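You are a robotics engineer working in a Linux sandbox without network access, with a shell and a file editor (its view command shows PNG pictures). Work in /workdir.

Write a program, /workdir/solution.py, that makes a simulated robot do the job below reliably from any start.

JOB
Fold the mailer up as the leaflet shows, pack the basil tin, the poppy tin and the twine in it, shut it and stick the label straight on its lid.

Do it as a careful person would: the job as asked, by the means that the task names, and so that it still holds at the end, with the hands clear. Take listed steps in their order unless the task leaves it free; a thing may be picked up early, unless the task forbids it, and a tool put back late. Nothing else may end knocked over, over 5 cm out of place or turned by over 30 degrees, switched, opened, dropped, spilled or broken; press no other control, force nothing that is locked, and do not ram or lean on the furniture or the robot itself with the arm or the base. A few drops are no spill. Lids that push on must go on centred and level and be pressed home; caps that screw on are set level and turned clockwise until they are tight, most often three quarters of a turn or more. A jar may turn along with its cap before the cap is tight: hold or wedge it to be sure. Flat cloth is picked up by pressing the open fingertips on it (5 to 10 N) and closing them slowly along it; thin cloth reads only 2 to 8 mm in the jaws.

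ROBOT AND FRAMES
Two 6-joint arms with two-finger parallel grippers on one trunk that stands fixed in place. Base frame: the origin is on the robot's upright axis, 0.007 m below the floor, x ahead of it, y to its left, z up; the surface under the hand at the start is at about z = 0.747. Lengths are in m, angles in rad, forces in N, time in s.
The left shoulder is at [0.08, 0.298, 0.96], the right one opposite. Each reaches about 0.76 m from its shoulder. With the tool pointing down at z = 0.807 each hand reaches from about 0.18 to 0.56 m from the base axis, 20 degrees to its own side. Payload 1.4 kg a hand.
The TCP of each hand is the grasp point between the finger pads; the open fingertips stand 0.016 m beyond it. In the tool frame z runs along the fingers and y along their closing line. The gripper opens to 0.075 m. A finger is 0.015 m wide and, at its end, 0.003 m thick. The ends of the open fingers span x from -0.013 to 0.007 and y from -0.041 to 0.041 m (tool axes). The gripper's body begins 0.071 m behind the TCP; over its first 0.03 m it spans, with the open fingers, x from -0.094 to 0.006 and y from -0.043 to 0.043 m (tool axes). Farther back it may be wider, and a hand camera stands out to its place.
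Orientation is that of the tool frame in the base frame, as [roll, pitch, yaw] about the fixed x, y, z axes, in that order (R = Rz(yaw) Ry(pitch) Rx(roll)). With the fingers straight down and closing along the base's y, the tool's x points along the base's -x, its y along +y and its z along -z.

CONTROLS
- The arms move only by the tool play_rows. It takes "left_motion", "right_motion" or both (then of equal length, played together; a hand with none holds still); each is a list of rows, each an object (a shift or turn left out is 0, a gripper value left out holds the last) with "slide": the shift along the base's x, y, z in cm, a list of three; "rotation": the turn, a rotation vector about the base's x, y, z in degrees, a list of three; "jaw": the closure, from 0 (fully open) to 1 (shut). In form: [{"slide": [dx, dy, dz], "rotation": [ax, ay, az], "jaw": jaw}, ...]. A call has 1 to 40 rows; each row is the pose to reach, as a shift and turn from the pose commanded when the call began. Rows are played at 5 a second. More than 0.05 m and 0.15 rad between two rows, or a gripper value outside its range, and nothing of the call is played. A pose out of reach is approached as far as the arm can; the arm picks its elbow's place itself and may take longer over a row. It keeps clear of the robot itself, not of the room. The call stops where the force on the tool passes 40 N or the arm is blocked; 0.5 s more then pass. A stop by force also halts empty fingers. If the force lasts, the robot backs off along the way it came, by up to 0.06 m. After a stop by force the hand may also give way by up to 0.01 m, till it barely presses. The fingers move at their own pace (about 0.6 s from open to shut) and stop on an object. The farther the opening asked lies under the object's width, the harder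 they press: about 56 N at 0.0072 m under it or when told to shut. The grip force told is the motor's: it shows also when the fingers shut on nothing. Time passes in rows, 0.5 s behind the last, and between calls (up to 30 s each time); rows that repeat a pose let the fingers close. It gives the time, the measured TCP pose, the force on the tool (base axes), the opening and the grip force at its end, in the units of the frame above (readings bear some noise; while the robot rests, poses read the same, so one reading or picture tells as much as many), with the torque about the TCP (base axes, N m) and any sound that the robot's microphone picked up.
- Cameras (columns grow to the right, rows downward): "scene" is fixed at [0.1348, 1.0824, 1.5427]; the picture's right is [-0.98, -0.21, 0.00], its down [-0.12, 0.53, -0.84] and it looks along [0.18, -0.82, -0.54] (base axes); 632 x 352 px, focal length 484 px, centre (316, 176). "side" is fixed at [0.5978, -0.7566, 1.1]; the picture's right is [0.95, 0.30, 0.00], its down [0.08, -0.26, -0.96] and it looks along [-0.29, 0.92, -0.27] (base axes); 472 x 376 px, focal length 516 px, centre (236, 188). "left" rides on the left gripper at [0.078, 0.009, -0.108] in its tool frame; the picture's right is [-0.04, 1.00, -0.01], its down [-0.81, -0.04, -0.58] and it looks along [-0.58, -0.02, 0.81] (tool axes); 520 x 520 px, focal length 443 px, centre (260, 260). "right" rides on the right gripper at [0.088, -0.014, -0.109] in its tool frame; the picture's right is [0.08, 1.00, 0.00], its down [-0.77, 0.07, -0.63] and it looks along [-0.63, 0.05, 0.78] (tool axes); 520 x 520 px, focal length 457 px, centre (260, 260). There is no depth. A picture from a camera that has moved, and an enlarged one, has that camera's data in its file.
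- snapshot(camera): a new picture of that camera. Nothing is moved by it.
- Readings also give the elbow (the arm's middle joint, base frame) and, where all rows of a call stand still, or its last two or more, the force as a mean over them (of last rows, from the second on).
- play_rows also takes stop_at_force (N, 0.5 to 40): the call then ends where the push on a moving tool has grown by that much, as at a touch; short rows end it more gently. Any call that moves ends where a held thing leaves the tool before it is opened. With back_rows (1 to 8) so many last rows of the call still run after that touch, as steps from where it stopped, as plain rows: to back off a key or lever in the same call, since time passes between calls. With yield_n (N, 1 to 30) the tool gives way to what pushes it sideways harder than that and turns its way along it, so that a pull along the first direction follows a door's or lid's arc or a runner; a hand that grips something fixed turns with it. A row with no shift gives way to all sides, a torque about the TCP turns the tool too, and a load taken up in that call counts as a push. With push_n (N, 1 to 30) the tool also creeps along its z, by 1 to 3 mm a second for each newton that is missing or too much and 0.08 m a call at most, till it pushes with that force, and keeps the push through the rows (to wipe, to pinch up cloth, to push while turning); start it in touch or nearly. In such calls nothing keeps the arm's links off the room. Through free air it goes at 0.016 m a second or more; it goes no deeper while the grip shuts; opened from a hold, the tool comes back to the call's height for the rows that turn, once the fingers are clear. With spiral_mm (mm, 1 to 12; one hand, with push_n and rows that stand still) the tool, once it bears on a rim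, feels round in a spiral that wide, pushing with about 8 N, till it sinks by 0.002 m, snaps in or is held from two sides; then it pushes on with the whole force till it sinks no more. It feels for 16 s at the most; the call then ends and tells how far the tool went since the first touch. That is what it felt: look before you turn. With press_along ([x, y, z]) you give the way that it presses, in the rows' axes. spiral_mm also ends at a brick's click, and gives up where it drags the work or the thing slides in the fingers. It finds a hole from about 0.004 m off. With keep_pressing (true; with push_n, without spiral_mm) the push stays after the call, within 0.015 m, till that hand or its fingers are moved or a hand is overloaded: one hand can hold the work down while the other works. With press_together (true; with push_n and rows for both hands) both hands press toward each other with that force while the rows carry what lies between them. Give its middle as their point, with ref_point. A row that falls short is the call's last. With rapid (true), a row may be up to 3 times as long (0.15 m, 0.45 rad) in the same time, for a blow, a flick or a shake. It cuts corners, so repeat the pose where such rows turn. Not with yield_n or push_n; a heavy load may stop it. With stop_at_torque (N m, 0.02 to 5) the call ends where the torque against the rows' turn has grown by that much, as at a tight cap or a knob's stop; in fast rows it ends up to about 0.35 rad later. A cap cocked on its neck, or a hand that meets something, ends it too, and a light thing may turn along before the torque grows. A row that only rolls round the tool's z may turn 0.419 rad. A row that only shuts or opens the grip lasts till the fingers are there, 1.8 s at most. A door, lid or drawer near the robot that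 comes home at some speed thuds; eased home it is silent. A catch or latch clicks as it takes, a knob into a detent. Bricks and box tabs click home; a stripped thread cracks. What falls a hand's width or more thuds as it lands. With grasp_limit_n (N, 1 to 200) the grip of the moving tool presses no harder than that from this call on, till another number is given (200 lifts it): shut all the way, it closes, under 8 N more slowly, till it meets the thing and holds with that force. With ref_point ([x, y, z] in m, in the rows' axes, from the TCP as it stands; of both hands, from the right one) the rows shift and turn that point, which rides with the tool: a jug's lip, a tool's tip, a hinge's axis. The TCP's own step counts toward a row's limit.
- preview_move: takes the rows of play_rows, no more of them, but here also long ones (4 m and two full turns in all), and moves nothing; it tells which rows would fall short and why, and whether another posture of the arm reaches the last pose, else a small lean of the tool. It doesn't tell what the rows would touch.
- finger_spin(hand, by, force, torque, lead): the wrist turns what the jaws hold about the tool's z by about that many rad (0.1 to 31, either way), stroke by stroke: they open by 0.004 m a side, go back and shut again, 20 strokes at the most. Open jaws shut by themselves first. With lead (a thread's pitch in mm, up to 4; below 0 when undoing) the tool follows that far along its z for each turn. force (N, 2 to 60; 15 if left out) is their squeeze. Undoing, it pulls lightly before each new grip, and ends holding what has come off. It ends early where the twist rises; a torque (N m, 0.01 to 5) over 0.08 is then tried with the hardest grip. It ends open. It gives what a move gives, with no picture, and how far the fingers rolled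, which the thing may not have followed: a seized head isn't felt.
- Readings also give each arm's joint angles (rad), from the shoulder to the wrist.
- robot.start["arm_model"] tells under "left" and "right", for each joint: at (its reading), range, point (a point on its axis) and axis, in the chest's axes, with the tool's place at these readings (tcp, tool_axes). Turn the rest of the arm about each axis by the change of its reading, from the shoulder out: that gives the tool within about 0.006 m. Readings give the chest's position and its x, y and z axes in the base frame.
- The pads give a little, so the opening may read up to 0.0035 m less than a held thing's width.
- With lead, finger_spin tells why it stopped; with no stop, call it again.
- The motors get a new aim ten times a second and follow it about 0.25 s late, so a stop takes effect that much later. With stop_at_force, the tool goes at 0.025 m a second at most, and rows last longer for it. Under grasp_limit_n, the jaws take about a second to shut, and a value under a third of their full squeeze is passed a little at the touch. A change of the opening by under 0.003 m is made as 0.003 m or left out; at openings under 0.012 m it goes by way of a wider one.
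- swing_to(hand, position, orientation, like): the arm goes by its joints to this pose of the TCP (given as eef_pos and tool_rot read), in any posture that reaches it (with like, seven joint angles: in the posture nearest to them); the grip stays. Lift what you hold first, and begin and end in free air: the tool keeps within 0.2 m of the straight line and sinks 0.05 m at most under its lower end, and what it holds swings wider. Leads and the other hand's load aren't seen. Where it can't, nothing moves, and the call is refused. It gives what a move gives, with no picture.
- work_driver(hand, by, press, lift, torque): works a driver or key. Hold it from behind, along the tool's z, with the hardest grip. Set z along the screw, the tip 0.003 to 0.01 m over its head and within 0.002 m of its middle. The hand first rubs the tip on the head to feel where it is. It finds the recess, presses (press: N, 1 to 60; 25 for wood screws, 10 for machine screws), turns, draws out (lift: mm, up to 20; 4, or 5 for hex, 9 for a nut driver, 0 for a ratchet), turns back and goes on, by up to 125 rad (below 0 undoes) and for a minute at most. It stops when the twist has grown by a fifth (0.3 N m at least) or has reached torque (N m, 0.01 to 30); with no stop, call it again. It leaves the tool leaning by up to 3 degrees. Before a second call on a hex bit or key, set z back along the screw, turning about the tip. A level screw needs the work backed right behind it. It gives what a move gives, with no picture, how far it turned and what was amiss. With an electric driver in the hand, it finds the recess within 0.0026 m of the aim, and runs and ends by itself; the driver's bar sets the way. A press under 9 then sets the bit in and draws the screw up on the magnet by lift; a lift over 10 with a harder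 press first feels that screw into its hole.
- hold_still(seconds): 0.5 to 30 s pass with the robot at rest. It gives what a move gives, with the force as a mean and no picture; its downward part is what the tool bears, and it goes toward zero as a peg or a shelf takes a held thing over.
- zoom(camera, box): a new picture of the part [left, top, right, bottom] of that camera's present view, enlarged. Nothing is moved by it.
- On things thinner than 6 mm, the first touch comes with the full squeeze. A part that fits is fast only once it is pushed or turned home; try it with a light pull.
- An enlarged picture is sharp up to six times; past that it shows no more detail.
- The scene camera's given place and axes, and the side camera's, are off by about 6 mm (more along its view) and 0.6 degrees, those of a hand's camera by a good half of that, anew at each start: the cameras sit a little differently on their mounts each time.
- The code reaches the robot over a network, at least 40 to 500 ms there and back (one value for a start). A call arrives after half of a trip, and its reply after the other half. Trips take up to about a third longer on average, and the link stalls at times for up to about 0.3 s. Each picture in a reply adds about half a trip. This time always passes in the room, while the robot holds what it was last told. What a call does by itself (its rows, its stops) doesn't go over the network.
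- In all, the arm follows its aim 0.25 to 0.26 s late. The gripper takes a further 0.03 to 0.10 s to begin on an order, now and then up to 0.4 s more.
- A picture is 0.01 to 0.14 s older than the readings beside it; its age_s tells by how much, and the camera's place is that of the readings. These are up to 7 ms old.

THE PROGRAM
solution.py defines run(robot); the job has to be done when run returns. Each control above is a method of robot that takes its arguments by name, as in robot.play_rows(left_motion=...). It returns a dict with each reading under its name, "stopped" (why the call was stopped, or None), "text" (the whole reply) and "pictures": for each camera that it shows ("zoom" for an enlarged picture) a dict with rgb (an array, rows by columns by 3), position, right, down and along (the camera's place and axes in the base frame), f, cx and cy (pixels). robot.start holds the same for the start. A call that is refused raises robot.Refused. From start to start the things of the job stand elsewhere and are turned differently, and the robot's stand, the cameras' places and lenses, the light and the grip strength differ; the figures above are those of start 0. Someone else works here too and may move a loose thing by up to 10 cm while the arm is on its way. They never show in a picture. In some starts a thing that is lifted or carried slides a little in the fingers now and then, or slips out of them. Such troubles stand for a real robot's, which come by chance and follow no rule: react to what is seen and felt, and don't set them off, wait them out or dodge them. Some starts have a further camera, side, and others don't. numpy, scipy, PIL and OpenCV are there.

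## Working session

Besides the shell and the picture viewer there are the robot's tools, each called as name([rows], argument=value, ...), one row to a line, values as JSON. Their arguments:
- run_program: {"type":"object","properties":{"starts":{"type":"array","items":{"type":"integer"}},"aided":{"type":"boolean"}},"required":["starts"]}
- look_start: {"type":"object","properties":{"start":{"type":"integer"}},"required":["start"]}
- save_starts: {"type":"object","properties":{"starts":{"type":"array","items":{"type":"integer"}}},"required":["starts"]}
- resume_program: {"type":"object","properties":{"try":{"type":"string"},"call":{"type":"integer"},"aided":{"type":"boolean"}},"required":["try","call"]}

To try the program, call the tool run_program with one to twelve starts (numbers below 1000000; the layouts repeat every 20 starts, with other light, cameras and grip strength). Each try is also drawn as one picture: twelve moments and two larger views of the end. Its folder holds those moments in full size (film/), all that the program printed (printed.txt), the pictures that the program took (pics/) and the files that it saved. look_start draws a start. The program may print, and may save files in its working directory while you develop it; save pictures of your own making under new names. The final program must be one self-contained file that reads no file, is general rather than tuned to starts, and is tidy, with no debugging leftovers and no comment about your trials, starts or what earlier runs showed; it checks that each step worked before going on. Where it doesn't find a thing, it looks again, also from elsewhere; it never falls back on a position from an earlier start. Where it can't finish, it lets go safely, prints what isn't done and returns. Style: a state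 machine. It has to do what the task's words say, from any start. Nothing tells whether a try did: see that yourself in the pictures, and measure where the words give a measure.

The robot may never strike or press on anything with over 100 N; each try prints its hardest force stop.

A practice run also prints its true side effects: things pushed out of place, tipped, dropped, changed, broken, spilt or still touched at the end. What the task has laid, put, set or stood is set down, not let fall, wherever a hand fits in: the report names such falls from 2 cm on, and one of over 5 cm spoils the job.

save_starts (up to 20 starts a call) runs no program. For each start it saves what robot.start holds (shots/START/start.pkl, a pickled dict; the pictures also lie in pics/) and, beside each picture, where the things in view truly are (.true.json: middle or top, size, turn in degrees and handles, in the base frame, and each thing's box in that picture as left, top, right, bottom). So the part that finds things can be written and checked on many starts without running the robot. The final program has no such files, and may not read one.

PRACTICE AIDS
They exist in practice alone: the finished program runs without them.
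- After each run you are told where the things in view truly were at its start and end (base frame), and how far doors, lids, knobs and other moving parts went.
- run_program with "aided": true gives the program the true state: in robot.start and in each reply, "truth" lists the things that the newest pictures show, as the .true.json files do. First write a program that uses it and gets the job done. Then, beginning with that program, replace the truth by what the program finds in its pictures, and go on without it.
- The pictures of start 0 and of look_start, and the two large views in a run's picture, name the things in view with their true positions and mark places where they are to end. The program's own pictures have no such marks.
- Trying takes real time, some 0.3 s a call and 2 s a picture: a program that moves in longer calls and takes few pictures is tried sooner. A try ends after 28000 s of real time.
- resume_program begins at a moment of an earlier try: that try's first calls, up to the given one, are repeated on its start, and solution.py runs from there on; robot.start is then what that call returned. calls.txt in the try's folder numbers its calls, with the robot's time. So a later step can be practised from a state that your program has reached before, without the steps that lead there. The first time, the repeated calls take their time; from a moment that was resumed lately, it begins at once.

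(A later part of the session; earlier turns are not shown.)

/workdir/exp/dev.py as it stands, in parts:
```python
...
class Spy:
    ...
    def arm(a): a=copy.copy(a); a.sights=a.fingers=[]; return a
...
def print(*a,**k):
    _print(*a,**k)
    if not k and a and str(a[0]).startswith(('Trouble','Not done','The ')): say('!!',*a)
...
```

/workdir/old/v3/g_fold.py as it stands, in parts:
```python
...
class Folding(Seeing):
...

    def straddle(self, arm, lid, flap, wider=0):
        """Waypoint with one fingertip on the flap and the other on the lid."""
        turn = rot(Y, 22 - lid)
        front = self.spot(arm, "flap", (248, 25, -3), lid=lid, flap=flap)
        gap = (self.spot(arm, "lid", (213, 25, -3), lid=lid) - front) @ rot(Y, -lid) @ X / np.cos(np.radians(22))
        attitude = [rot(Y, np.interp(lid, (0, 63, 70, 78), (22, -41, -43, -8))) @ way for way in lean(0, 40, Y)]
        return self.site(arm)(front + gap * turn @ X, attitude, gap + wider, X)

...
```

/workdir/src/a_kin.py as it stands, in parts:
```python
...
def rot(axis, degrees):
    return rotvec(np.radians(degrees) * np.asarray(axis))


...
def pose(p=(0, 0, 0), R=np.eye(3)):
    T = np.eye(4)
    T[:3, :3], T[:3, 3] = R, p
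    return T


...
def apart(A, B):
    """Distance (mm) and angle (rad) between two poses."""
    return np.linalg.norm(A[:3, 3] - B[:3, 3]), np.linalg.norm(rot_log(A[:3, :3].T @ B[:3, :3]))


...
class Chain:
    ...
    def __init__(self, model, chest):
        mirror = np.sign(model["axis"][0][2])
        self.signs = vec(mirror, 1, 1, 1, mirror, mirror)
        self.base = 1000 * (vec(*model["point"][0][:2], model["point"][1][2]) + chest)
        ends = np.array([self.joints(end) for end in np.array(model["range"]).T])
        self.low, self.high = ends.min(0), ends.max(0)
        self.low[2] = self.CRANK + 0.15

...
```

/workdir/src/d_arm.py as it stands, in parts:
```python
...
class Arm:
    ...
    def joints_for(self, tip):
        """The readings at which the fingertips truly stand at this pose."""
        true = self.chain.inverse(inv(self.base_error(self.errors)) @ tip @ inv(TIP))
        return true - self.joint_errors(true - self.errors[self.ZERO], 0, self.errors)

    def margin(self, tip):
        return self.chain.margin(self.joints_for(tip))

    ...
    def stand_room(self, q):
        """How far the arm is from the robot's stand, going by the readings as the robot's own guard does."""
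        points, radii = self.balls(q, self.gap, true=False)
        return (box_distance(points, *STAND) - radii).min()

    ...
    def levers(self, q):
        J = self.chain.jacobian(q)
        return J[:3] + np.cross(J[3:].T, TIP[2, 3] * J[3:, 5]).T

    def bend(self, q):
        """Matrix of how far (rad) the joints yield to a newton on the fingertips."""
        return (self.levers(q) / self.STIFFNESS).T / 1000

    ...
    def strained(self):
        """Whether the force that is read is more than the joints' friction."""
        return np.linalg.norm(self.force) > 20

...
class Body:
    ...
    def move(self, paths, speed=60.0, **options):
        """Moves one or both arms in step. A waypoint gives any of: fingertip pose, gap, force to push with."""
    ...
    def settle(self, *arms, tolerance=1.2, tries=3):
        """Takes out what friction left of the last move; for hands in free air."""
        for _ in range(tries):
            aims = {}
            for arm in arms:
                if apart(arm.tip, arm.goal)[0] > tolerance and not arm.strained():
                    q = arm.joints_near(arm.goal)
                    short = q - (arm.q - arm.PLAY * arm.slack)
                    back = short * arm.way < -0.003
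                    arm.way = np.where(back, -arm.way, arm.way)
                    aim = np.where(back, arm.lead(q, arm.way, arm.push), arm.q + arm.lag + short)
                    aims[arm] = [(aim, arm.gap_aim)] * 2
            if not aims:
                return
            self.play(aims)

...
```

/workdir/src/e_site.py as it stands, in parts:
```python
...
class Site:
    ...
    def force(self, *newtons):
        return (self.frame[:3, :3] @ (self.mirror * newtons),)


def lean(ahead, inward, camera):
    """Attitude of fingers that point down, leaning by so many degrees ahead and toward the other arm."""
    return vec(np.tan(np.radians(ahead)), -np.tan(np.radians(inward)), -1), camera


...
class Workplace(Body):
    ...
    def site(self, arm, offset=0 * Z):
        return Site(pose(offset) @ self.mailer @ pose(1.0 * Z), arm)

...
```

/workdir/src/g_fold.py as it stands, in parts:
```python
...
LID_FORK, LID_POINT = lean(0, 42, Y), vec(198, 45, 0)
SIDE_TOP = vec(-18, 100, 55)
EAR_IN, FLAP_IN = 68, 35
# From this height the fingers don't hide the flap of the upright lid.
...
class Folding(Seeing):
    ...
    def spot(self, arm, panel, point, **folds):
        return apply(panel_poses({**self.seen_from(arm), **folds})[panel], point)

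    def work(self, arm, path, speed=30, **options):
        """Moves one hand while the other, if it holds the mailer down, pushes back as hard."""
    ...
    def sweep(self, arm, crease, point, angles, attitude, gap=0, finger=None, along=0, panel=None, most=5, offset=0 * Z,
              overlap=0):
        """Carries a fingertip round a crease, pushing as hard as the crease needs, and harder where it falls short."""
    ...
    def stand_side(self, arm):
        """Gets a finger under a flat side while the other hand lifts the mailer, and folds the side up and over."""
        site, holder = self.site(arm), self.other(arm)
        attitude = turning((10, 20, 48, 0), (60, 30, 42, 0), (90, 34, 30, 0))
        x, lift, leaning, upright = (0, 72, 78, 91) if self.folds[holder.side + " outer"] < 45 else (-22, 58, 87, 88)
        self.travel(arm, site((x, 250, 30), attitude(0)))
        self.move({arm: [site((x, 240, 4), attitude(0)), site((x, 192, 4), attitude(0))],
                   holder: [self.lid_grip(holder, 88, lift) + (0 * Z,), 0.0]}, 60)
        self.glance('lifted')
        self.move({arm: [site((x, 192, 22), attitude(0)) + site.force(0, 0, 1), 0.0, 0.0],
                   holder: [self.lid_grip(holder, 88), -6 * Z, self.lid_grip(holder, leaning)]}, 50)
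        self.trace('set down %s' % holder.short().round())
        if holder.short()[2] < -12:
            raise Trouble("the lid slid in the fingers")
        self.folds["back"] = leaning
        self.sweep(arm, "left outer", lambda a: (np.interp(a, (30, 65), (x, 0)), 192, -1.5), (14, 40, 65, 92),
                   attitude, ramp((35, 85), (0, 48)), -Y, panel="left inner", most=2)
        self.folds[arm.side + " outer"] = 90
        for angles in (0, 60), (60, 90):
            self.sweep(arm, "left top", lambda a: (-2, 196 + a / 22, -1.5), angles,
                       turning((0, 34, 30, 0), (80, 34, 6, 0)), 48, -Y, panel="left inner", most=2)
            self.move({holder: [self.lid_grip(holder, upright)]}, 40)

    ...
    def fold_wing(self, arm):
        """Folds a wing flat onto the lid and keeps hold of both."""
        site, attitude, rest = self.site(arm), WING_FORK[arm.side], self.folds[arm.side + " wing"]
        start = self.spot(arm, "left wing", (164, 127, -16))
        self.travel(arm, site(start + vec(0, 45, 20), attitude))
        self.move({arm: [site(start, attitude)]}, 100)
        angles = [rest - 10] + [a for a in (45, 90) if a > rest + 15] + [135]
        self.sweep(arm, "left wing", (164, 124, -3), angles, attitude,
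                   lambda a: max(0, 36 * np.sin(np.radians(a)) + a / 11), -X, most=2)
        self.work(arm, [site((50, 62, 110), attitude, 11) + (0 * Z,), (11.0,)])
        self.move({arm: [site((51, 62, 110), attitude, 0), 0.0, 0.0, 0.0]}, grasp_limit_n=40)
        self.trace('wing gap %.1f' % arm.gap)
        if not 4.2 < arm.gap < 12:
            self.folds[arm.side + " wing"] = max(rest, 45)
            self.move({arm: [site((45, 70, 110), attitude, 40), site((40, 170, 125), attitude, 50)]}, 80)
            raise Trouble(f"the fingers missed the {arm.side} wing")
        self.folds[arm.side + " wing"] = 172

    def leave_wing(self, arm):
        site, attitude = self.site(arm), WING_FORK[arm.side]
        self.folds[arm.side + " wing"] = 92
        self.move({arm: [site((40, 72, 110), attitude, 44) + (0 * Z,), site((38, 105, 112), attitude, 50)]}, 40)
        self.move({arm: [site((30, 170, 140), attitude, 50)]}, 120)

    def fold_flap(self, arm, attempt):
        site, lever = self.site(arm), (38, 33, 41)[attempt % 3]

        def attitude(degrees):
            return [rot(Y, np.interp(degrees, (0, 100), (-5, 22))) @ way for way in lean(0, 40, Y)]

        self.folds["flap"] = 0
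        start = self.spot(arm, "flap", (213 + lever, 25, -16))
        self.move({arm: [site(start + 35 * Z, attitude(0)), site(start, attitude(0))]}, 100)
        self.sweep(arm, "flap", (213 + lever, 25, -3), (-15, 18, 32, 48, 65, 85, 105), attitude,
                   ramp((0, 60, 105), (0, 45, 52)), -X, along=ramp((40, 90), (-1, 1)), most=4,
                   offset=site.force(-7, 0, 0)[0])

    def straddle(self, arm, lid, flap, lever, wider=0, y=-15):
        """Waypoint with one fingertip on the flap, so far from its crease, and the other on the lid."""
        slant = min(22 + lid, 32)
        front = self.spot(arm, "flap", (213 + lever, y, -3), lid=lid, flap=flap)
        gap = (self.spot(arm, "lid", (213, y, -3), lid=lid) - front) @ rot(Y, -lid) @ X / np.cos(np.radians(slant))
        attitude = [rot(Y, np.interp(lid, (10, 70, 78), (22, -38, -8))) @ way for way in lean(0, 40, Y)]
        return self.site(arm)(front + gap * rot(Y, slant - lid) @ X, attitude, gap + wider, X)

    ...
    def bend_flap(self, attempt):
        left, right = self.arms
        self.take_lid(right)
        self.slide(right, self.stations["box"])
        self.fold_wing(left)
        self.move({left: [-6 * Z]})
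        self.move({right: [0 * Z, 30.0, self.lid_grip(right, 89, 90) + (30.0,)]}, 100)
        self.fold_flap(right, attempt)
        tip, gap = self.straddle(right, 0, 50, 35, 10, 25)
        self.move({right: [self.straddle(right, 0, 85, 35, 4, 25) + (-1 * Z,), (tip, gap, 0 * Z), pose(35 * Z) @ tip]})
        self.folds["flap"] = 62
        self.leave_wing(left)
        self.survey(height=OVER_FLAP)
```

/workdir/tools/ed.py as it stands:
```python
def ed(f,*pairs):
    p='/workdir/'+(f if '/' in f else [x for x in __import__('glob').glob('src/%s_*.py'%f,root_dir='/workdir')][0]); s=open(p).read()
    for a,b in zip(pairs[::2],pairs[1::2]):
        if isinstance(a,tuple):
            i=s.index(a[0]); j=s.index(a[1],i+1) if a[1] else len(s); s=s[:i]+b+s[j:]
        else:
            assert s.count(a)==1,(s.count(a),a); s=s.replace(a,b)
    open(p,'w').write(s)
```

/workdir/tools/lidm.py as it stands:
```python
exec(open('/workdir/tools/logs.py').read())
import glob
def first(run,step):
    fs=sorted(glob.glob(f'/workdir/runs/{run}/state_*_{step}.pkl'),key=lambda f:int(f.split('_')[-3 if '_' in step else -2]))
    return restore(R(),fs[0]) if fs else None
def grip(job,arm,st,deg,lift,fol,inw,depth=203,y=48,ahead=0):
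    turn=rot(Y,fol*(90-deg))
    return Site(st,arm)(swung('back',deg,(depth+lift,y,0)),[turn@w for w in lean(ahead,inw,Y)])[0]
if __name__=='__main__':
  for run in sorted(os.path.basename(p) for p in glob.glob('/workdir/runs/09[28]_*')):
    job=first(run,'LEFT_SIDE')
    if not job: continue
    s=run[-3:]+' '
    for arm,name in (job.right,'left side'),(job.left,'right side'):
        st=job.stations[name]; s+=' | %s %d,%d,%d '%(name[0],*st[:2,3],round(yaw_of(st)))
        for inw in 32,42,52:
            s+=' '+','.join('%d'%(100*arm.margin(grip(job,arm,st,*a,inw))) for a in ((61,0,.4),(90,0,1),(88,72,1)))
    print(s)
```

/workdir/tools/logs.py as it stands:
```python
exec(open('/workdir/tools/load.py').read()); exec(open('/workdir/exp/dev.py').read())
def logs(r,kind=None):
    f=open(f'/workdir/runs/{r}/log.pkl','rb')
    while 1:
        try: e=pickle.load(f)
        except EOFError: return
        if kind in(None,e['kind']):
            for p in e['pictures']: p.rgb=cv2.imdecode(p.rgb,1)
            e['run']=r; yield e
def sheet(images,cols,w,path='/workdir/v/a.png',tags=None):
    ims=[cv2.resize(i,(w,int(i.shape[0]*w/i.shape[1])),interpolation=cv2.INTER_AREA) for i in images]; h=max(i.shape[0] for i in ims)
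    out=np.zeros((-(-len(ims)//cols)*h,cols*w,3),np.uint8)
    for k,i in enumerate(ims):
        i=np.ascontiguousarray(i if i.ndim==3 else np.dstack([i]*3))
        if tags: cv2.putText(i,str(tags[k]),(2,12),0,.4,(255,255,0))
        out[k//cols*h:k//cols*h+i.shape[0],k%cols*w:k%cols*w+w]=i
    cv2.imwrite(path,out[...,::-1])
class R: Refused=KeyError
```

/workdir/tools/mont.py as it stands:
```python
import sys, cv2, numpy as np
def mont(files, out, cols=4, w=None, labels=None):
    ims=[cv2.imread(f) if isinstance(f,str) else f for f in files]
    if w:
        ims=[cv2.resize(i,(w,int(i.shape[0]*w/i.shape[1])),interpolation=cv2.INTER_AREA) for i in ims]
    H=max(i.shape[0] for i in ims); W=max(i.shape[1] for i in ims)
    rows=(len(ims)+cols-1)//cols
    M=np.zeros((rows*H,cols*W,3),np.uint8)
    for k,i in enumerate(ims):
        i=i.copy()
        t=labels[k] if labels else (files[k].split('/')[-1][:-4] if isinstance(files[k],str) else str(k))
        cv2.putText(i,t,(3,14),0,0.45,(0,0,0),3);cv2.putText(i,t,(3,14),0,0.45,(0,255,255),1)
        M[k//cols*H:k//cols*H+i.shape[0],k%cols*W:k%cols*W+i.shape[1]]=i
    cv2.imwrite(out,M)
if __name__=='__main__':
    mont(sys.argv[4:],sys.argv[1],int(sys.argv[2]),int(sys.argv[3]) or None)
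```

```bash
cd /workdir; grep -h "lifted" runs/099_*/trace.txt | sed 's/.*\] d//' | cut -c1-32 | tr '\n' '|'; echo; grep -h "right wing 45\|left wing 45" runs/09[289]_*/trace.txt | sed 's/ *\(.\)[a-z]* wing/\1/; s/[0-9]*:[0-9.]*\///g' | sort | tr '\n' '|'; echo; grep -h " flap 18" runs/099_*/trace.txt | sed 's/ *flap//; s/[0-9]*:[0-9.]*\///g' | tr '\n' '|'; ls runs/099_start234/pics | grep -c side; ./mk "STATE='/workdir/runs/099_start234/state_677_FLAP.pkl'; GLANCE='FLAP flap'; VIEW=['left',(30,0,170),220]; TRIES={'FLAP':1}; STOP='SHUT'; FINE=1.5"
```

```text
 [-11  -6  58] -0.8 tilt[22] LO=| [ 1  1 55] -0.2 tilt[1] LW=17 R| [-3 -4 68] -0.9 tilt[21] LFE=81| [ 5  3 56] 0.2 tilt[1] LW=15 LT| [-9 -5 65] -1.2 tilt[21] LFE=82| [ 5  1 58] -0.1 tilt[1] LW=14 L| [-10  -8  62] -1.0 tilt[22] LFE| [-1  8 48] -0.4 tilt[2] LW=15 R| [-13  -7  53] -0.9 tilt[23] LO=| [ 2  1 56] -0.1 tilt[1] LW=18 R| [-7 -9 56] -1.7 tilt[21] LO=2 L| [ 4  2 56] 0.1 tilt[2] LW=17 RF| [-10  -7  53] -1.2 tilt[22] LO=| [ 4 10 53] -0.5 tilt[2] LW=14 L| [-7 -5 63] -0.9 tilt[22] LFE=82| [ 3  7 54] -1.0 tilt[1] LW=14 R| [-11  -7  59] -1.2 tilt[20] LFE| [ 1  4 51] -0.2 tilt[1] LW=18 R| [-9 -6 62] -0.7 tilt[22] LFE=79| [ 3  3 60] -0.1 tilt[2] LW=16 L| [-7 -3 65] 0.4 tilt[23] LO=2 LF| [ 2  3 56] -0.3 tilt[1] LW=14 L| [-10  -5  65] -1.6 tilt[21] LFE| [-1  4 53] -0.7 tilt[1] LW=15 R|
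l -0 -0 1|l -0 0 1|l -1 -1 -0|l -1 -1 0|l -1 -1 1|l -1 -1 1|l -1 -1 2|l -1 0 -0|l -1 0 1|l -2 -0 1|l -2 -0 1|l -2 -1 0|l -2 -1 1|l -2 -2 1|l -2 2 -0|l -2 2 1|l -3 -1 2|l -3 -1 2|l -3 -1 3|l -3 0 2|l -3 0 2|l -3 1 1|l -4 -0 3|l -4 -1 2|l -4 0 2|l -4 1 -0|l -4 1 1|l -4 1 2|l -4 2 -1|l -5 0 1|l 0 0 1|r -1 -2 -1|r -1 -2 0|r -1 -3 1|r -2 2 -1|r -3 0 -0|r -3 1 1|r 0 -1 -1|r 0 -3 -1|r 1 -2 -2|r 1 -2 -4|r 1 -3 2|r 1 0 1|r 1 7 -18|r 1 9 -10|r 1 9 -8|r 2 -0 -0|r 2 -5 1|r 2 6 -15|r 3 -2 -1|r 3 -3 -2|r 3 -3 -2|r 3 -3 0|r 3 -3 0|r 3 -6 5|r 3 1 -3|r 3 2 -4|r 4 -1 -1|r 4 -2 -2|r 4 -2 -3|r 4 -3 -1|r 4 4 -4|r 4 9 -10|r 5 -2 -3|r 5 -4 0|r 5 -6 -2|r 5 0 -5|
 9 3 -10 -4 3 -6| 5 10 2 -12 -6 -3| 5 11 -3 -7 -3 -3| 5 11 -3 -6 -4 -1| 8 9 -12 -3 16 8| -9 -7 -10 -3 14 -13| -9 -11 -5 1 15 -14| -10 -8 -6 -2 14 -13| -22 -29 -28 -11 -2 10| 1 2 -0 -12 -9 -4| 6 11 -3 -6 -4 -4| 5 11 14 -17 -14 -4| 4 10 -4 -7 -3 1| 4 10 -3 -8 -2 -2| 6 11 -6 -6 -4 -2| 5 12 -4 -7 -7 -2| 6 11 -1 -11 -5 -2|2
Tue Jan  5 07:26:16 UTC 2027
```

resume_program(try="099_start234", call=677, aided=true)

```text
start 234: the program ran to its end; ended at 1435 s after 48 calls; force stops 0; side effects: none; picture: runs/100_start234/film.png
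truly, at the start (base frame, m): mailer middle [0.384, 0.048, 0.733], turned -81.0 degrees; basil tin middle [0.427, 0.345, 0.74], turned -116.0 degrees; mailer inside top [0.388, 0.049, 0.734], turned -81.0 degrees; poppy tin middle [0.471, 0.236, 0.74], turned 139.0 degrees; twine middle [0.628, 0.292, 0.741], turned 84.0 degrees; label middle [0.534, -0.232, 0.806], turned -71.0 degrees; mailer left inner wall middle [0.354, 0.238, 0.733], turned to 0.0 degrees (shut 90.0, open 0.0); mailer front wall middle [0.303, 0.035, 0.733], turned to 0.0 degrees (shut 90.0, open 0.0); mailer left wall top middle [0.358, 0.208, 0.733], turned to 0.0 degrees (shut 90.0, open 0.0); mailer left outer wall middle [0.363, 0.178, 0.733], turned to -0.0 degrees (shut 90.0, open 0.0); mailer left front ear middle [0.285, 0.158, 0.733], turned to -0.0 degrees (shut 90.0, open 0.0); mailer right front ear middle [0.324, -0.086, 0.733], turned to -0.0 degrees (shut 90.0, open 0.0); mailer left back ear middle [0.444, 0.183, 0.733], turned to 0.0 degrees (shut 90.0, open 0.0); mailer right outer wall middle [0.404, -0.081, 0.733], turned to -0.0 degrees (shut 90.0, open 0.0); mailer right wall top middle [0.409, -0.112, 0.733], turned to 0.0 degrees (shut 90.0, open 0.0); mailer right inner wall middle [0.413, -0.142, 0.733], turned to 0.0 degrees (shut 90.0, open 0.0)
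truly, at the end (base frame, m): mailer middle [0.39, 0.003, 0.733], turned -88.0 degrees; basil tin middle [0.399, -0.048, 0.743], turned -131.0 degrees; mailer inside top [0.394, 0.003, 0.734], turned -88.0 degrees; poppy tin middle [0.402, 0.047, 0.743], turned -129.0 degrees; twine middle [0.375, 0.002, 0.744], turned 86.0 degrees; label middle [0.534, -0.232, 0.806], turned -71.0 degrees; mailer right lid wing middle [0.424, -0.086, 0.841], turned to 93.7 degrees (shut 90.0, open 0.0); mailer left lid wing middle [0.42, 0.091, 0.841], turned to 103.6 degrees (shut 90.0, open 0.0); mailer right wall top middle [0.392, -0.097, 0.788], turned to 83.2 degrees (shut 90.0, open 0.0); mailer left wall top middle [0.387, 0.103, 0.789], turned to 79.9 degrees (shut 90.0, open 0.0); mailer tuck flap middle [0.419, 0.004, 0.904], turned to 58.8 degrees (shut 90.0, open 0.0); mailer right front ear middle [0.362, -0.098, 0.759], turned to 89.5 degrees (shut 90.0, open 0.0); mailer left front ear middle [0.356, 0.103, 0.759], turned to 89.5 degrees (shut 90.0, open 0.0); mailer right outer wall middle [0.393, -0.1, 0.761], turned to 89.5 degrees (shut 90.0, open 0.0); mailer right inner wall middle [0.392, -0.093, 0.762], turned to 96.0 degrees (shut 90.0, open 0.0); mailer left outer wall middle [0.387, 0.107, 0.761], turned to 89.6 degrees (shut 90.0, open 0.0)
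truly, parts that move: mailer left inner wall turns from 90 (shut) to 0 (open) degrees: 0 at the start, 0 to 107.3 on the way, 99.2 at the end; mailer front wall turns from 90 (shut) to 0 (open) degrees: 0 at the start, 0 to 160.5 on the way, 89.5 at the end; mailer left wall top turns from 90 (shut) to 0 (open) degrees: 0 at the start, -0.1 to 92.7 on the way, 79.9 at the end; mailer left outer wall turns from 90 (shut) to 0 (open) degrees: -0 at the start, -0.1 to 92.3 on the way, 89.6 at the end; mailer left front ear turns from 90 (shut) to 0 (open) degrees: -0 at the start, -76.4 to 147.3 on the way, 89.5 at the end; mailer right front ear turns from 90 (shut) to 0 (open) degrees: -0 at the start, -76.4 to 145.9 on the way, 89.5 at the end; mailer left back ear turns from 90 (shut) to 0 (open) degrees: 0 at the start, -1.5 to 154.9 on the way, 89.5 at the end; mailer right outer wall turns from 90 (shut) to 0 (open) degrees: -0 at the start, -0 to 90.5 on the way, 89.5 at the end
FLAP SHUT
```

```bash
cd /workdir; cut -c1-130 runs/100_start234/trace.txt; ls runs/100_start234/pics | grep zoom | grep png; python3 tools/mont.py v/a.png 3 330 $(ls runs/100_start234/pics/*zoom*.png)
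```

```text
FLAP #0 call 677 t 0
    lid gap 2.5
  fit [687] 0.95 moved 4 -1 0.1  | err 1.2 1.0 0.3 
    left wing 45:2.9/-4 90:2.0/1 135:2.7/1
    wing gap 5.8
  flap 18 [702] d [ 1 -5  0] 0.8  LW=172 Fl=15 L=2 LI=99 LO=90 B=90 LFE=90 RW=94 F=89
  flap 32 [704] d [ 0 -5  0] 0.4  Fl=26
  flap 48 [706] d [ 2 -6  0] -0.3  Fl=67 L=4
  flap 65 [708] d [ 3 -7  0] -0.2  Fl=73
  flap 85 [710] d [ 3 -7  0] 0.4  Fl=90
  flap 105 [712] d [ 3 -8  0] 0.5  Fl=115
    flap 18:4.9/9 32:6.0/10 48:7.3/-9 65:5.6/-4 85:4.8/-0 105:4.8/-7
  fit [720] 0.96 moved 8 -9 2.1 Fl=58 LW=104 | err 3.3 0.9 0.1 
  fit [725] 0.94 moved -0 0 -0.0  | err 2.8 1.2 0.1 
SHUT #0 call 725 t 1434
766_zoom.png
768_zoom.png
770_zoom.png
772_zoom.png
774_zoom.png
776_zoom.png
```

View /workdir/v/a.png

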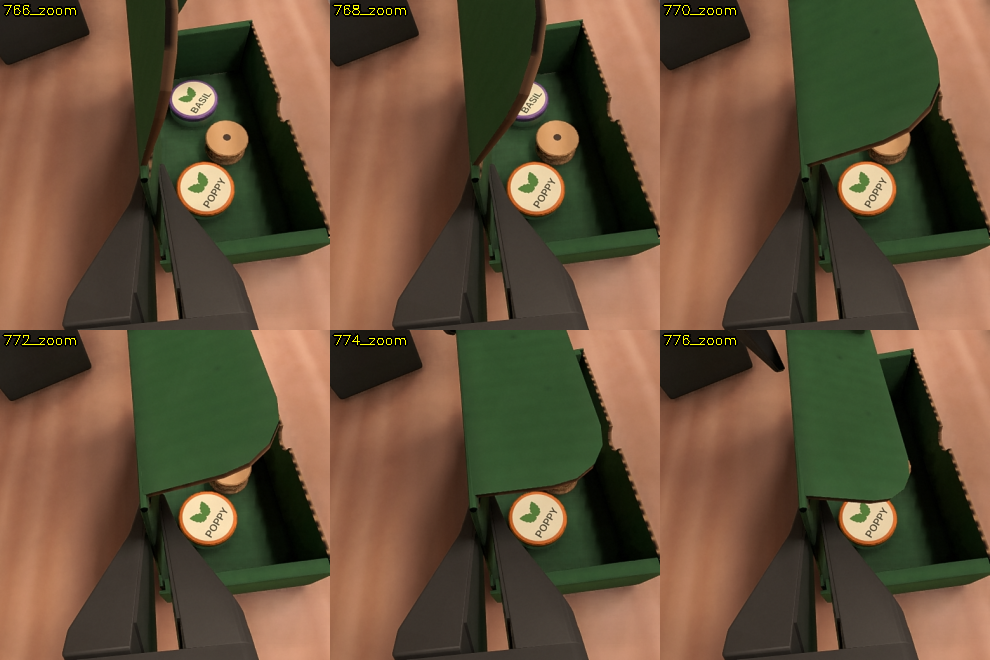

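```bash
cd /workdir; cat > /tmp/e4.py <<'E'
exec(open('/workdir/tools/lidm.py').read().replace("__name__=='__main__'","0"))
def straddle(self, arm, lid, flap, lever, wider, y, inw, t0=22):
        slant = min(t0 + lid, t0+10)
        front = self.spot(arm, "flap", (213 + lever, y, -3), lid=lid, flap=flap)
        gap = (self.spot(arm, "lid", (213, y, -3), lid=lid) - front) @ rot(Y, -lid) @ X / np.cos(np.radians(slant))
        attitude = [rot(Y, np.interp(lid, (10, 70, 78), (22, -38, -8))) @ way for way in lean(0, inw, Y)]
        return self.site(arm)(front + gap * rot(Y, slant - lid) @ X, attitude, gap + wider, X)[0]
job=first('099_start236','SHUT'); a=job.right; z=job.mailer[2,3]
print(job.mailer[:3,3], job.straddle(a,0,45,39)[0][:3,2])
for x,ym in (385,-15),(385,10),(385,55),(385,105),(365,105):
  job.mailer=pose((x+4,ym-8,z),rot(Z,1.5))
  for inw,y in (40,-15),(40,10),(48,-15),(48,10),(55,0):
    Ts=[pose((21,0,30))@straddle(job,a,0,45,39,20,y,inw),pose((21,0,0))@straddle(job,a,0,45,39,20,y,inw)]+[straddle(job,a,l,116,39,0,y,inw) for l in (10,45,70,78,90)]
    print(x,ym,inw,y,[(int(100*a.margin(T)),int(np.argmin(np.minimum(a.joints_for(T)-a.chain.low,a.chain.high-a.joints_for(T))))) for T in Ts],int(min(a.stand_room(a.joints_for(T)) for T in Ts)))
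print()
for ym in -15,105:
  job.mailer=pose((385,ym,z))
  for tilt,fl in (-5,0),(22,100),(-20,25),(-40,45),(-55,65),(-40,105):
    T=job.site(a)(job.spot(a,'flap',(245,25,-3),flap=fl),[rot(Y,tilt)@w for w in lean(0,40,Y)])[0]; q=a.joints_for(T)
    print(ym,tilt,fl,T[:3,2],int(100*a.margin(T)),(a.levers(q)@a.bend(q))[np.ix_([0,2],[0,2])].ravel())
E
python3 /tmp/e4.py
```

```text
[387.   95.9 739. ] [-0.3  0.6 -0.7]
385 -15 40 -15 [(-27, 3), (-22, 3), (22, 3), (103, 2), (59, 2), (98, 2), (96, 2)] 95
385 -15 40 10 [(-32, 3), (-27, 3), (21, 3), (97, 2), (52, 2), (93, 2), (90, 2)] 95
385 -15 48 -15 [(-19, 3), (-7, 3), (43, 3), (92, 4), (53, 2), (89, 4), (87, 2)] 93
385 -15 48 10 [(-25, 3), (-6, 3), (38, 3), (88, 4), (47, 2), (85, 2), (83, 2)] 94
385 -15 55 0 [(6, 3), (21, 3), (51, 4), (77, 4), (47, 2), (74, 4), (75, 4)] 91
385 10 40 -15 [(-22, 3), (-17, 3), (22, 3), (109, 2), (66, 2), (105, 2), (103, 2)] 95
385 10 40 10 [(-27, 3), (-22, 3), (22, 3), (103, 2), (59, 2), (99, 2), (96, 2)] 95
385 10 48 -15 [(-13, 2), (-13, 2), (47, 3), (95, 4), (60, 2), (92, 4), (92, 4)] 94
385 10 48 10 [(-19, 3), (-9, 3), (43, 3), (92, 4), (53, 2), (89, 4), (87, 2)] 94
385 10 55 0 [(11, 3), (27, 3), (52, 4), (81, 4), (53, 2), (78, 4), (78, 4)] 91
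385 55 40 -15 [(-13, 2), (-13, 2), (2, 2), (114, 4), (82, 2), (110, 4), (110, 4)] 95
385 55 40 10 [(-18, 3), (-13, 2), (19, 3), (111, 4), (73, 2), (107, 4), (107, 4)] 96
385 55 48 -15 [(-13, 2), (-13, 2), (50, 3), (101, 4), (74, 2), (98, 4), (98, 4)] 94
385 55 48 10 [(-13, 2), (-13, 2), (48, 3), (98, 4), (66, 2), (95, 4), (95, 4)] 95
385 55 55 0 [(-6, 2), (28, 2), (54, 4), (88, 4), (65, 2), (85, 4), (85, 4)] 91
385 105 40 -15 [(-13, 2), (-13, 2), (-13, 2), (119, 4), (101, 2), (114, 4), (114, 4)] 96
385 105 40 10 [(-13, 2), (-13, 2), (-13, 2), (117, 4), (91, 2), (112, 4), (112, 4)] 96
385 105 48 -15 [(-13, 2), (-13, 2), (22, 2), (107, 4), (92, 2), (103, 4), (104, 4)] 95
385 105 48 10 [(-13, 2), (-13, 2), (39, 2), (104, 4), (83, 2), (101, 4), (101, 4)] 95
385 105 55 0 [(-13, 2), (-13, 2), (57, 4), (95, 4), (75, 3), (92, 4), (92, 4)] 93
365 105 40 -15 [(-13, 2), (-13, 2), (-13, 2), (121, 4), (96, 2), (116, 4), (117, 4)] 77
365 105 40 10 [(-13, 2), (-13, 2), (19, 2), (119, 4), (86, 2), (114, 4), (114, 4)] 77
365 105 48 -15 [(-13, 2), (-13, 2), (49, 2), (109, 4), (87, 2), (106, 4), (106, 4)] 76
365 105 48 10 [(-13, 2), (-13, 2), (61, 2), (107, 4), (77, 2), (103, 4), (103, 4)] 76
365 105 55 0 [(10, 2), (34, 2), (58, 4), (97, 4), (71, 3), (94, 4), (95, 4)] 76

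-15 -5 0 [ 0.1  0.6 -0.8] 68 [7.3 1.9 1.9 4.7]
-15 22 100 [-0.3  0.6 -0.7] 19 [ 6.3 -0.6 -0.6  3.9]
-15 -20 25 [ 0.3  0.6 -0.7] 106 [6.9 3.4 3.4 5.9]
-15 -40 45 [ 0.5  0.6 -0.6] 82 [5.3 4.3 4.3 8.1]
-15 -55 65 [ 0.6  0.6 -0.4] 57 [4.  4.  4.  9.4]
-15 -40 105 [ 0.5  0.6 -0.6] 72 [5.4 4.4 4.4 7.8]
105 -5 0 [ 0.1  0.6 -0.8] 62 [7.5 1.9 1.9 6. ]
105 22 100 [-0.3  0.6 -0.7] -13 [ 6.6 -0.5 -0.5  4.9]
105 -20 25 [ 0.3  0.6 -0.7] 107 [6.9 3.1 3.1 7.3]
105 -40 45 [ 0.5  0.6 -0.6] 115 [5.4 3.6 3.6 9.1]
105 -55 65 [ 0.6  0.6 -0.4] 94 [ 4.3  3.2  3.2 10. ]
105 -40 105 [ 0.5  0.6 -0.6] 108 [5.5 3.8 3.8 8.8]
```

```bash
cd /workdir; cat > /tmp/ed4.py <<'E'
exec(open('tools/ed.py').read())
ed('a','self.CRANK + 0.15','self.CRANK + 0.24')
ed('d','''                if apart(arm.tip, arm.goal)[0] > tolerance and not arm.strained():''',
'''                stretched = arm.q[2] < 0.7
                if apart(arm.tip, arm.goal)[0] > tolerance + 6 * stretched and not arm.strained():''')
ed('g',
('    def fold_flap(','    def straddle('),
'''    def fold_flap(self, arm, attempt):
        """Lays the shut fingers along the back of the flap and turns them with it."""
        def attitude(degrees):
            return [rot(Y, -np.clip(degrees, 0, 62)) @ way for way in LID_FORK]

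        def point(degrees):
            return np.interp(degrees, (55, 85), (245, 250)) - (0, 6, -3)[attempt % 3], 25, -3

        self.folds["flap"] = 0
        site, start = self.site(arm), self.spot(arm, "flap", (245, 25, -26))
        self.move({arm: [site(start + 45 * Z, attitude(0)), site(start, attitude(0))]}, 100)
        self.sweep(arm, "flap", point, (-15, 18, 35, 55, 80, 105, 72), attitude, overlap=15, most=3,
                   offset=site.force(-4, 0, 0)[0])
        self.work(arm, [(0 * Z, arm.goal @ pose(-60 * Z))], 60)
        self.folds["flap"] = 58

''',
('        tip, gap = self.straddle(right, 0, 50','        self.leave_wing(left)'),'',
'''        attitude = [rot(Y, np.interp(lid, (10, 70, 78), (22, -38, -8))) @ way for way in lean(0, 40, Y)]
''','''        tilt, inward = np.interp(lid, (10, 70, 78), (22, -38, -8)), np.interp(lid, (10, 45), (54, 40))
        attitude = [rot(Y, tilt) @ way for way in lean(0, inward, Y)]
''',
'''wider=0, y=-15):''','''wider=0):''',
'''(213 + lever, y, -3), lid=lid''','''(213 + lever, -10, -3), lid=lid''',
'''(213, y, -3), lid=lid''','''(213, -10, -3), lid=lid''',
'''        x, lift, leaning, upright = (0, 72, 78, 91) if self.folds[holder.side + " outer"] < 45 else (-22, 58, 87, 88)
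''','''        first = self.folds[holder.side + " outer"] < 45
        x, z, lift, leaning, upright = (0, 10, 72, 78, 91) if first else (-22, 16, 58, 87, 88)
''',
'''site((x, 240, 4), attitude(0)), site((x, 192, 4), attitude(0))''','''site((x, 240, z), attitude(0)), site((x, 192, z), attitude(0))''',
'''a / 11), -X, most=2)''','''a / 11), -X, -0.7 * (arm is self.right), most=2)''')
E
python3 /tmp/ed4.py; grep -h "lifted" runs/099_start2[34][019]*/trace.txt | cut -c1-110 | head -4;  ./mk "STATE='/workdir/runs/099_start234/state_677_FLAP.pkl'; GLANCE='FLAP flap|SHUT (pu|pi|lid 70)'; VIEW=['left',(30,0,170),220]; TRIES={'FLAP':1,'SHUT':1}; STOP='HOME'; FINE=1.5"
```

```text
  lifted [426] d [-9 -5 65] -1.2 tilt[21] LFE=82 B=67 RBE=84 LBE=84
  lifted [458] d [ 5  1 58] -0.1 tilt[1] LW=14 LT=81 RFE=81 B=89 LBE=90
  lifted [450] d [-9 -6 62] -0.7 tilt[22] LFE=79 B=66 RBE=81 LBE=83
  lifted [483] d [ 3  3 60] -0.1 tilt[2] LW=16 LT=80 RFE=77 B=89 LBE=90
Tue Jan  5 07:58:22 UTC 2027
```

```bash
cd /workdir; sed -i 's/(0, 10, 72, 78, 91) if first else (-22, 16, 58, 87, 88)/(0, 9, 72, 78, 91) if first else (-22, 14, 60, 87, 88)/' src/g_fold.py; ./mk "STATE='/workdir/runs/099_start234/state_677_FLAP.pkl'; GLANCE='FLAP flap|SHUT (pu|pi|lid 70)'; VIEW=['left',(30,0,170),220]; TRIES={'FLAP':1,'SHUT':1}; STOP='HOME'; FINE=1.5"
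```

```text
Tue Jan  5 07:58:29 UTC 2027
```

resume_program(try="099_start234", call=677, aided=true)

```text
start 234: the program ran to its end; ended at 1487 s after 70 calls; force stops 0; side effects: none; picture: runs/101_start234/film.png
truly, at the start (base frame, m): mailer middle [0.384, 0.048, 0.733], turned -81.0 degrees; basil tin middle [0.427, 0.345, 0.74], turned -116.0 degrees; mailer inside top [0.388, 0.049, 0.734], turned -81.0 degrees; poppy tin middle [0.471, 0.236, 0.74], turned 139.0 degrees; twine middle [0.628, 0.292, 0.741], turned 84.0 degrees; label middle [0.534, -0.232, 0.806], turned -71.0 degrees; mailer left inner wall middle [0.354, 0.238, 0.733], turned to 0.0 degrees (shut 90.0, open 0.0); mailer front wall middle [0.303, 0.035, 0.733], turned to 0.0 degrees (shut 90.0, open 0.0); mailer left wall top middle [0.358, 0.208, 0.733], turned to 0.0 degrees (shut 90.0, open 0.0); mailer left outer wall middle [0.363, 0.178, 0.733], turned to -0.0 degrees (shut 90.0, open 0.0); mailer left front ear middle [0.285, 0.158, 0.733], turned to -0.0 degrees (shut 90.0, open 0.0); mailer right front ear middle [0.324, -0.086, 0.733], turned to -0.0 degrees (shut 90.0, open 0.0); mailer left back ear middle [0.444, 0.183, 0.733], turned to 0.0 degrees (shut 90.0, open 0.0); mailer right outer wall middle [0.404, -0.081, 0.733], turned to -0.0 degrees (shut 90.0, open 0.0); mailer right wall top middle [0.409, -0.112, 0.733], turned to 0.0 degrees (shut 90.0, open 0.0); mailer right inner wall middle [0.413, -0.142, 0.733], turned to 0.0 degrees (shut 90.0, open 0.0)
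truly, at the end (base frame, m): mailer middle [0.349, 0.014, 0.733], turned -92.0 degrees; basil tin middle [0.353, -0.042, 0.743], turned -134.0 degrees; mailer inside top [0.353, 0.014, 0.734], turned -92.0 degrees; poppy tin middle [0.363, 0.058, 0.743], turned -131.0 degrees; twine middle [0.332, 0.013, 0.744], turned 82.0 degrees; label middle [0.534, -0.232, 0.806], turned -71.0 degrees; mailer right lid wing middle [0.377, -0.078, 0.84], turned to 93.6 degrees (shut 90.0, open 0.0); mailer left lid wing middle [0.382, 0.101, 0.84], turned to 100.9 degrees (shut 90.0, open 0.0); mailer right wall top middle [0.346, -0.086, 0.788], turned to 83.2 degrees (shut 90.0, open 0.0); mailer left wall top middle [0.352, 0.114, 0.789], turned to 79.9 degrees (shut 90.0, open 0.0); mailer tuck flap middle [0.379, 0.013, 0.909], turned to 42.9 degrees (shut 90.0, open 0.0); mailer right outer wall middle [0.346, -0.09, 0.761], turned to 89.5 degrees (shut 90.0, open 0.0); mailer right inner wall middle [0.346, -0.083, 0.762], turned to 96.0 degrees (shut 90.0, open 0.0); mailer right front ear middle [0.316, -0.085, 0.759], turned to 89.5 degrees (shut 90.0, open 0.0); mailer left outer wall middle [0.352, 0.117, 0.761], turned to 89.6 degrees (shut 90.0, open 0.0); mailer left inner wall middle [0.352, 0.11, 0.762], turned to 99.2 degrees (shut 90.0, open 0.0)
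truly, parts that move: mailer left inner wall turns from 90 (shut) to 0 (open) degrees: 0 at the start, 0 to 99.3 on the way, 99.2 at the end; mailer front wall turns from 90 (shut) to 0 (open) degrees: 0 at the start, 0 to 89.5 on the way, 89.5 at the end; mailer left wall top turns from 90 (shut) to 0 (open) degrees: 0 at the start, 0 to 79.9 on the way, 79.9 at the end; mailer left outer wall turns from 90 (shut) to 0 (open) degrees: -0 at the start, -0 to 89.6 on the way, 89.6 at the end; mailer left front ear turns from 90 (shut) to 0 (open) degrees: -0 at the start, -0 to -0 on the way, -0 at the end; mailer right front ear turns from 90 (shut) to 0 (open) degrees: -0 at the start, -0 to 89.5 on the way, 89.5 at the end; mailer left back ear turns from 90 (shut) to 0 (open) degrees: 0 at the start, 0 to 89.5 on the way, 89.5 at the end; mailer right outer wall turns from 90 (shut) to 0 (open) degrees: -0 at the start, -0 to 89.5 on the way, 89.5 at the end
Trouble in shutting the lid: the fingers missed the flap
FLAP SHUT2
```

```bash
cd /workdir; tail -n +5 runs/101_start234/trace.txt | cut -c1-150
```

```text
    wing gap 6.1
  flap 18 [702] d [ 1 -3  0] 0.9 tilt[1] LW=172 Fl=30 L=2 LI=99 LO=90 RW=94 B=90 F=90
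  flap 35 [704] d [ 1 -3  0] 0.7  Fl=45 RT=83
  flap 55 [706] d [ 2 -3  1] 0.7 tilt[1] Fl=65
  flap 80 [708] d [ 2 -4  1] 0.7 tilt[1] Fl=75
  flap 105 [710] d [ 2 -4  1] 0.7 tilt[1] Fl=87
  flap 72 [712] d [ 2 -4  1] 0.7 tilt[1] Fl=72
    flap 18:5.8/-6 35:5.0/-6 55:4.8/-7 80:4.1/3 105:4.3/8 72:1.9/-0
  fit [720] 0.93 moved 13 4 0.4 Fl=43 LW=101 | err 3.5 1.7 0.3 
  fit [725] 0.98 moved -1 -0 -0.0  | err 2.8 1.5 0.2 
SHUT #0 call 725 t 1437
    unsettled [730] [-1.  4. -5.] [-1.  4. -5.] q [ 0.4  1.   0.7  1.3 -1.  -0.7] lag [ -1. -25.   4. -19. -10. -18.] F [6. 2. 1.]
  pushed [-6. 11. 14.] [732] d [-46  -3   0] 1.2  L=4 Fl=43 LW=101
  pinched 28.8 of 46.0 [734] d [-47  -3   0] 0.8  L=2
!! Trouble in shutting the lid: the fingers missed the flap
  fit [745] 0.91 moved -51 -2 -0.6  | err 2.0 1.6 0.2 
  fit [747] 0.91 moved -0 0 0.0  | err 2.0 1.6 0.2 
SHUT #1 call 747 t 1486
```

```bash
cd /workdir; cat > /tmp/ed5.py <<'E'
exec(open('tools/ed.py').read())
ed('g','(-15, 18, 35, 55, 80, 105, 72)','(-15, 18, 50, 80, 100, 115, 122, 124, 75)','EAR_IN, FLAP_IN = 68, 35','EAR_IN, FLAP_IN = 68, 48',
'self.folds["flap"] = 58','self.folds["flap"] = 60',
'(55, 85), (245, 250))','(55, 85), (245, 251))')
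ed('d','arm.q[2] < 0.7','arm.q[2] < 0.62')
E
python3 /tmp/ed5.py; ./mk "STATE='/workdir/runs/099_start234/state_677_FLAP.pkl'; GLANCE='FLAP flap|SHUT (pu|pi|lid 70)'; VIEW=['right',(30,0,170),220]; TRIES={'FLAP':1,'SHUT':1}; STOP='HOME'; FINE=1.5"
```

```text
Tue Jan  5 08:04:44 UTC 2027
```

resume_program(try="099_start234", call=677, aided=true)

```text
start 234: the program ran to its end; ended at 1492 s after 74 calls; force stops 0; side effects: none; picture: runs/102_start234/film.png
truly, at the start (base frame, m): mailer middle [0.384, 0.048, 0.733], turned -81.0 degrees; basil tin middle [0.427, 0.345, 0.74], turned -116.0 degrees; mailer inside top [0.388, 0.049, 0.734], turned -81.0 degrees; poppy tin middle [0.471, 0.236, 0.74], turned 139.0 degrees; twine middle [0.628, 0.292, 0.741], turned 84.0 degrees; label middle [0.534, -0.232, 0.806], turned -71.0 degrees; mailer left inner wall middle [0.354, 0.238, 0.733], turned to 0.0 degrees (shut 90.0, open 0.0); mailer front wall middle [0.303, 0.035, 0.733], turned to 0.0 degrees (shut 90.0, open 0.0); mailer left wall top middle [0.358, 0.208, 0.733], turned to 0.0 degrees (shut 90.0, open 0.0); mailer left outer wall middle [0.363, 0.178, 0.733], turned to -0.0 degrees (shut 90.0, open 0.0); mailer left front ear middle [0.285, 0.158, 0.733], turned to -0.0 degrees (shut 90.0, open 0.0); mailer right front ear middle [0.324, -0.086, 0.733], turned to -0.0 degrees (shut 90.0, open 0.0); mailer left back ear middle [0.444, 0.183, 0.733], turned to 0.0 degrees (shut 90.0, open 0.0); mailer right outer wall middle [0.404, -0.081, 0.733], turned to -0.0 degrees (shut 90.0, open 0.0); mailer right wall top middle [0.409, -0.112, 0.733], turned to 0.0 degrees (shut 90.0, open 0.0); mailer right inner wall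 middle [0.413, -0.142, 0.733], turned to 0.0 degrees (shut 90.0, open 0.0)
truly, at the end (base frame, m): mailer middle [0.398, 0.001, 0.733], turned -88.0 degrees; basil tin middle [0.408, -0.051, 0.743], turned -130.0 degrees; mailer inside top [0.402, 0.001, 0.734], turned -88.0 degrees; poppy tin middle [0.409, 0.046, 0.743], turned -128.0 degrees; twine middle [0.384, 0.0, 0.744], turned 86.0 degrees; label middle [0.534, -0.232, 0.806], turned -71.0 degrees; mailer right lid wing middle [0.424, -0.089, 0.836], turned to 93.6 degrees (shut 90.0, open 0.0); mailer left lid wing middle [0.417, 0.089, 0.836], turned to 103.3 degrees (shut 90.0, open 0.0); mailer right wall top middle [0.402, -0.099, 0.788], turned to 83.2 degrees (shut 90.0, open 0.0); mailer left wall top middle [0.394, 0.101, 0.789], turned to 79.9 degrees (shut 90.0, open 0.0); mailer tuck flap middle [0.405, 0.001, 0.896], turned to 64.4 degrees (shut 90.0, open 0.0); mailer right front ear middle [0.372, -0.101, 0.759], turned to 89.5 degrees (shut 90.0, open 0.0); mailer right outer wall middle [0.403, -0.103, 0.761], turned to 89.5 degrees (shut 90.0, open 0.0); mailer right inner wall middle [0.402, -0.096, 0.762], turned to 96.0 degrees (shut 90.0, open 0.0); mailer left outer wall middle [0.394, 0.104, 0.761], turned to 89.6 degrees (shut 90.0, open 0.0); mailer left inner wall middle [0.394, 0.097, 0.762], turned to 99.2 degrees (shut 90.0, open 0.0)
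truly, parts that move: mailer left inner wall turns from 90 (shut) to 0 (open) degrees: 0 at the start, 0 to 99.3 on the way, 99.2 at the end; mailer front wall turns from 90 (shut) to 0 (open) degrees: 0 at the start, 0 to 89.5 on the way, 89.5 at the end; mailer left wall top turns from 90 (shut) to 0 (open) degrees: 0 at the start, 0 to 79.9 on the way, 79.9 at the end; mailer left outer wall turns from 90 (shut) to 0 (open) degrees: -0 at the start, -0 to 89.6 on the way, 89.6 at the end; mailer left front ear turns from 90 (shut) to 0 (open) degrees: -0 at the start, -0 to 89.5 on the way, 89.5 at the end; mailer right front ear turns from 90 (shut) to 0 (open) degrees: -0 at the start, -0 to 89.5 on the way, 89.5 at the end; mailer left back ear turns from 90 (shut) to 0 (open) degrees: 0 at the start, 0 to 89.5 on the way, 89.5 at the end; mailer right outer wall turns from 90 (shut) to 0 (open) degrees: -0 at the start, -0 to 89.5 on the way, 89.5 at the end
Trouble in shutting the lid: the fingers missed the flap
FLAP SHUT2
```

```bash
cd /workdir; tail -n +6 runs/102_start234/trace.txt | cut -c1-150; grep -h "pinched" runs/09[289]_*/trace.txt | awk '{printf "%d ", $2-$4}'; python3 tools/mont.py v/a.png 4 260 $(ls runs/102_start234/pics/*zoom*.png | sed -n '2p;4p;7p;9p;10p' | tail -4)
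```

```text
  flap 18 [702] d [ 2 -4  0] 0.2  LW=172 Fl=30 L=2 LI=99 LO=90 RW=94 B=90 LFE=90 F=89
  flap 50 [704] d [ 2 -4  0] 0.2  Fl=59
  flap 80 [706] d [ 2 -4  0] 0.2  Fl=74
  flap 100 [708] d [ 2 -4  0] 0.2  Fl=81
  flap 115 [710] d [ 2 -4  0] 0.3  Fl=100
  flap 122 [712] d [ 2 -4  0] 0.4  Fl=110 RT=83
  flap 124 [714] d [ 2 -5  0] 0.5  Fl=116
  flap 75 [716] d [ 4 -5  0] 1.4  Fl=74
    flap 18:5.8/-6 50:5.0/-6 80:4.0/4 100:4.2/9 115:5.3/5 122:6.1/2 124:6.5/-0 75:0.9/2
  fit [724] 0.96 moved 8 -6 1.4 Fl=59 LW=104 | err 3.1 1.0 0.0 
  fit [729] 0.95 moved -0 0 0.0  | err 3.0 1.1 0.0 
SHUT #0 call 729 t 1441
  pushed [  8.   3. -10.] [738] d [-3 -1  0] -0.1  Fl=102 L=24 LW=103
  pinched 29.5 of 45.9 [740] d [-1 -1  0] -0.3  Fl=112
!! Trouble in shutting the lid: the fingers missed the flap
  fit [751] 0.70 moved 4 -5 1.7  | err 2.8 1.3 0.1 
SHUT #1 call 751 t 1491
-2 -1 -2 0 -18 -4 -5 0 0 -5 -2 -4 -1 0 -2 -5 0 -6 -16 -17 -16 -17 -17 -18 -5 -3 -3 -2 -2 -7 -2 -17 -19 -14 -10 -7 -17 -3 -3 -4 0 -3 
```

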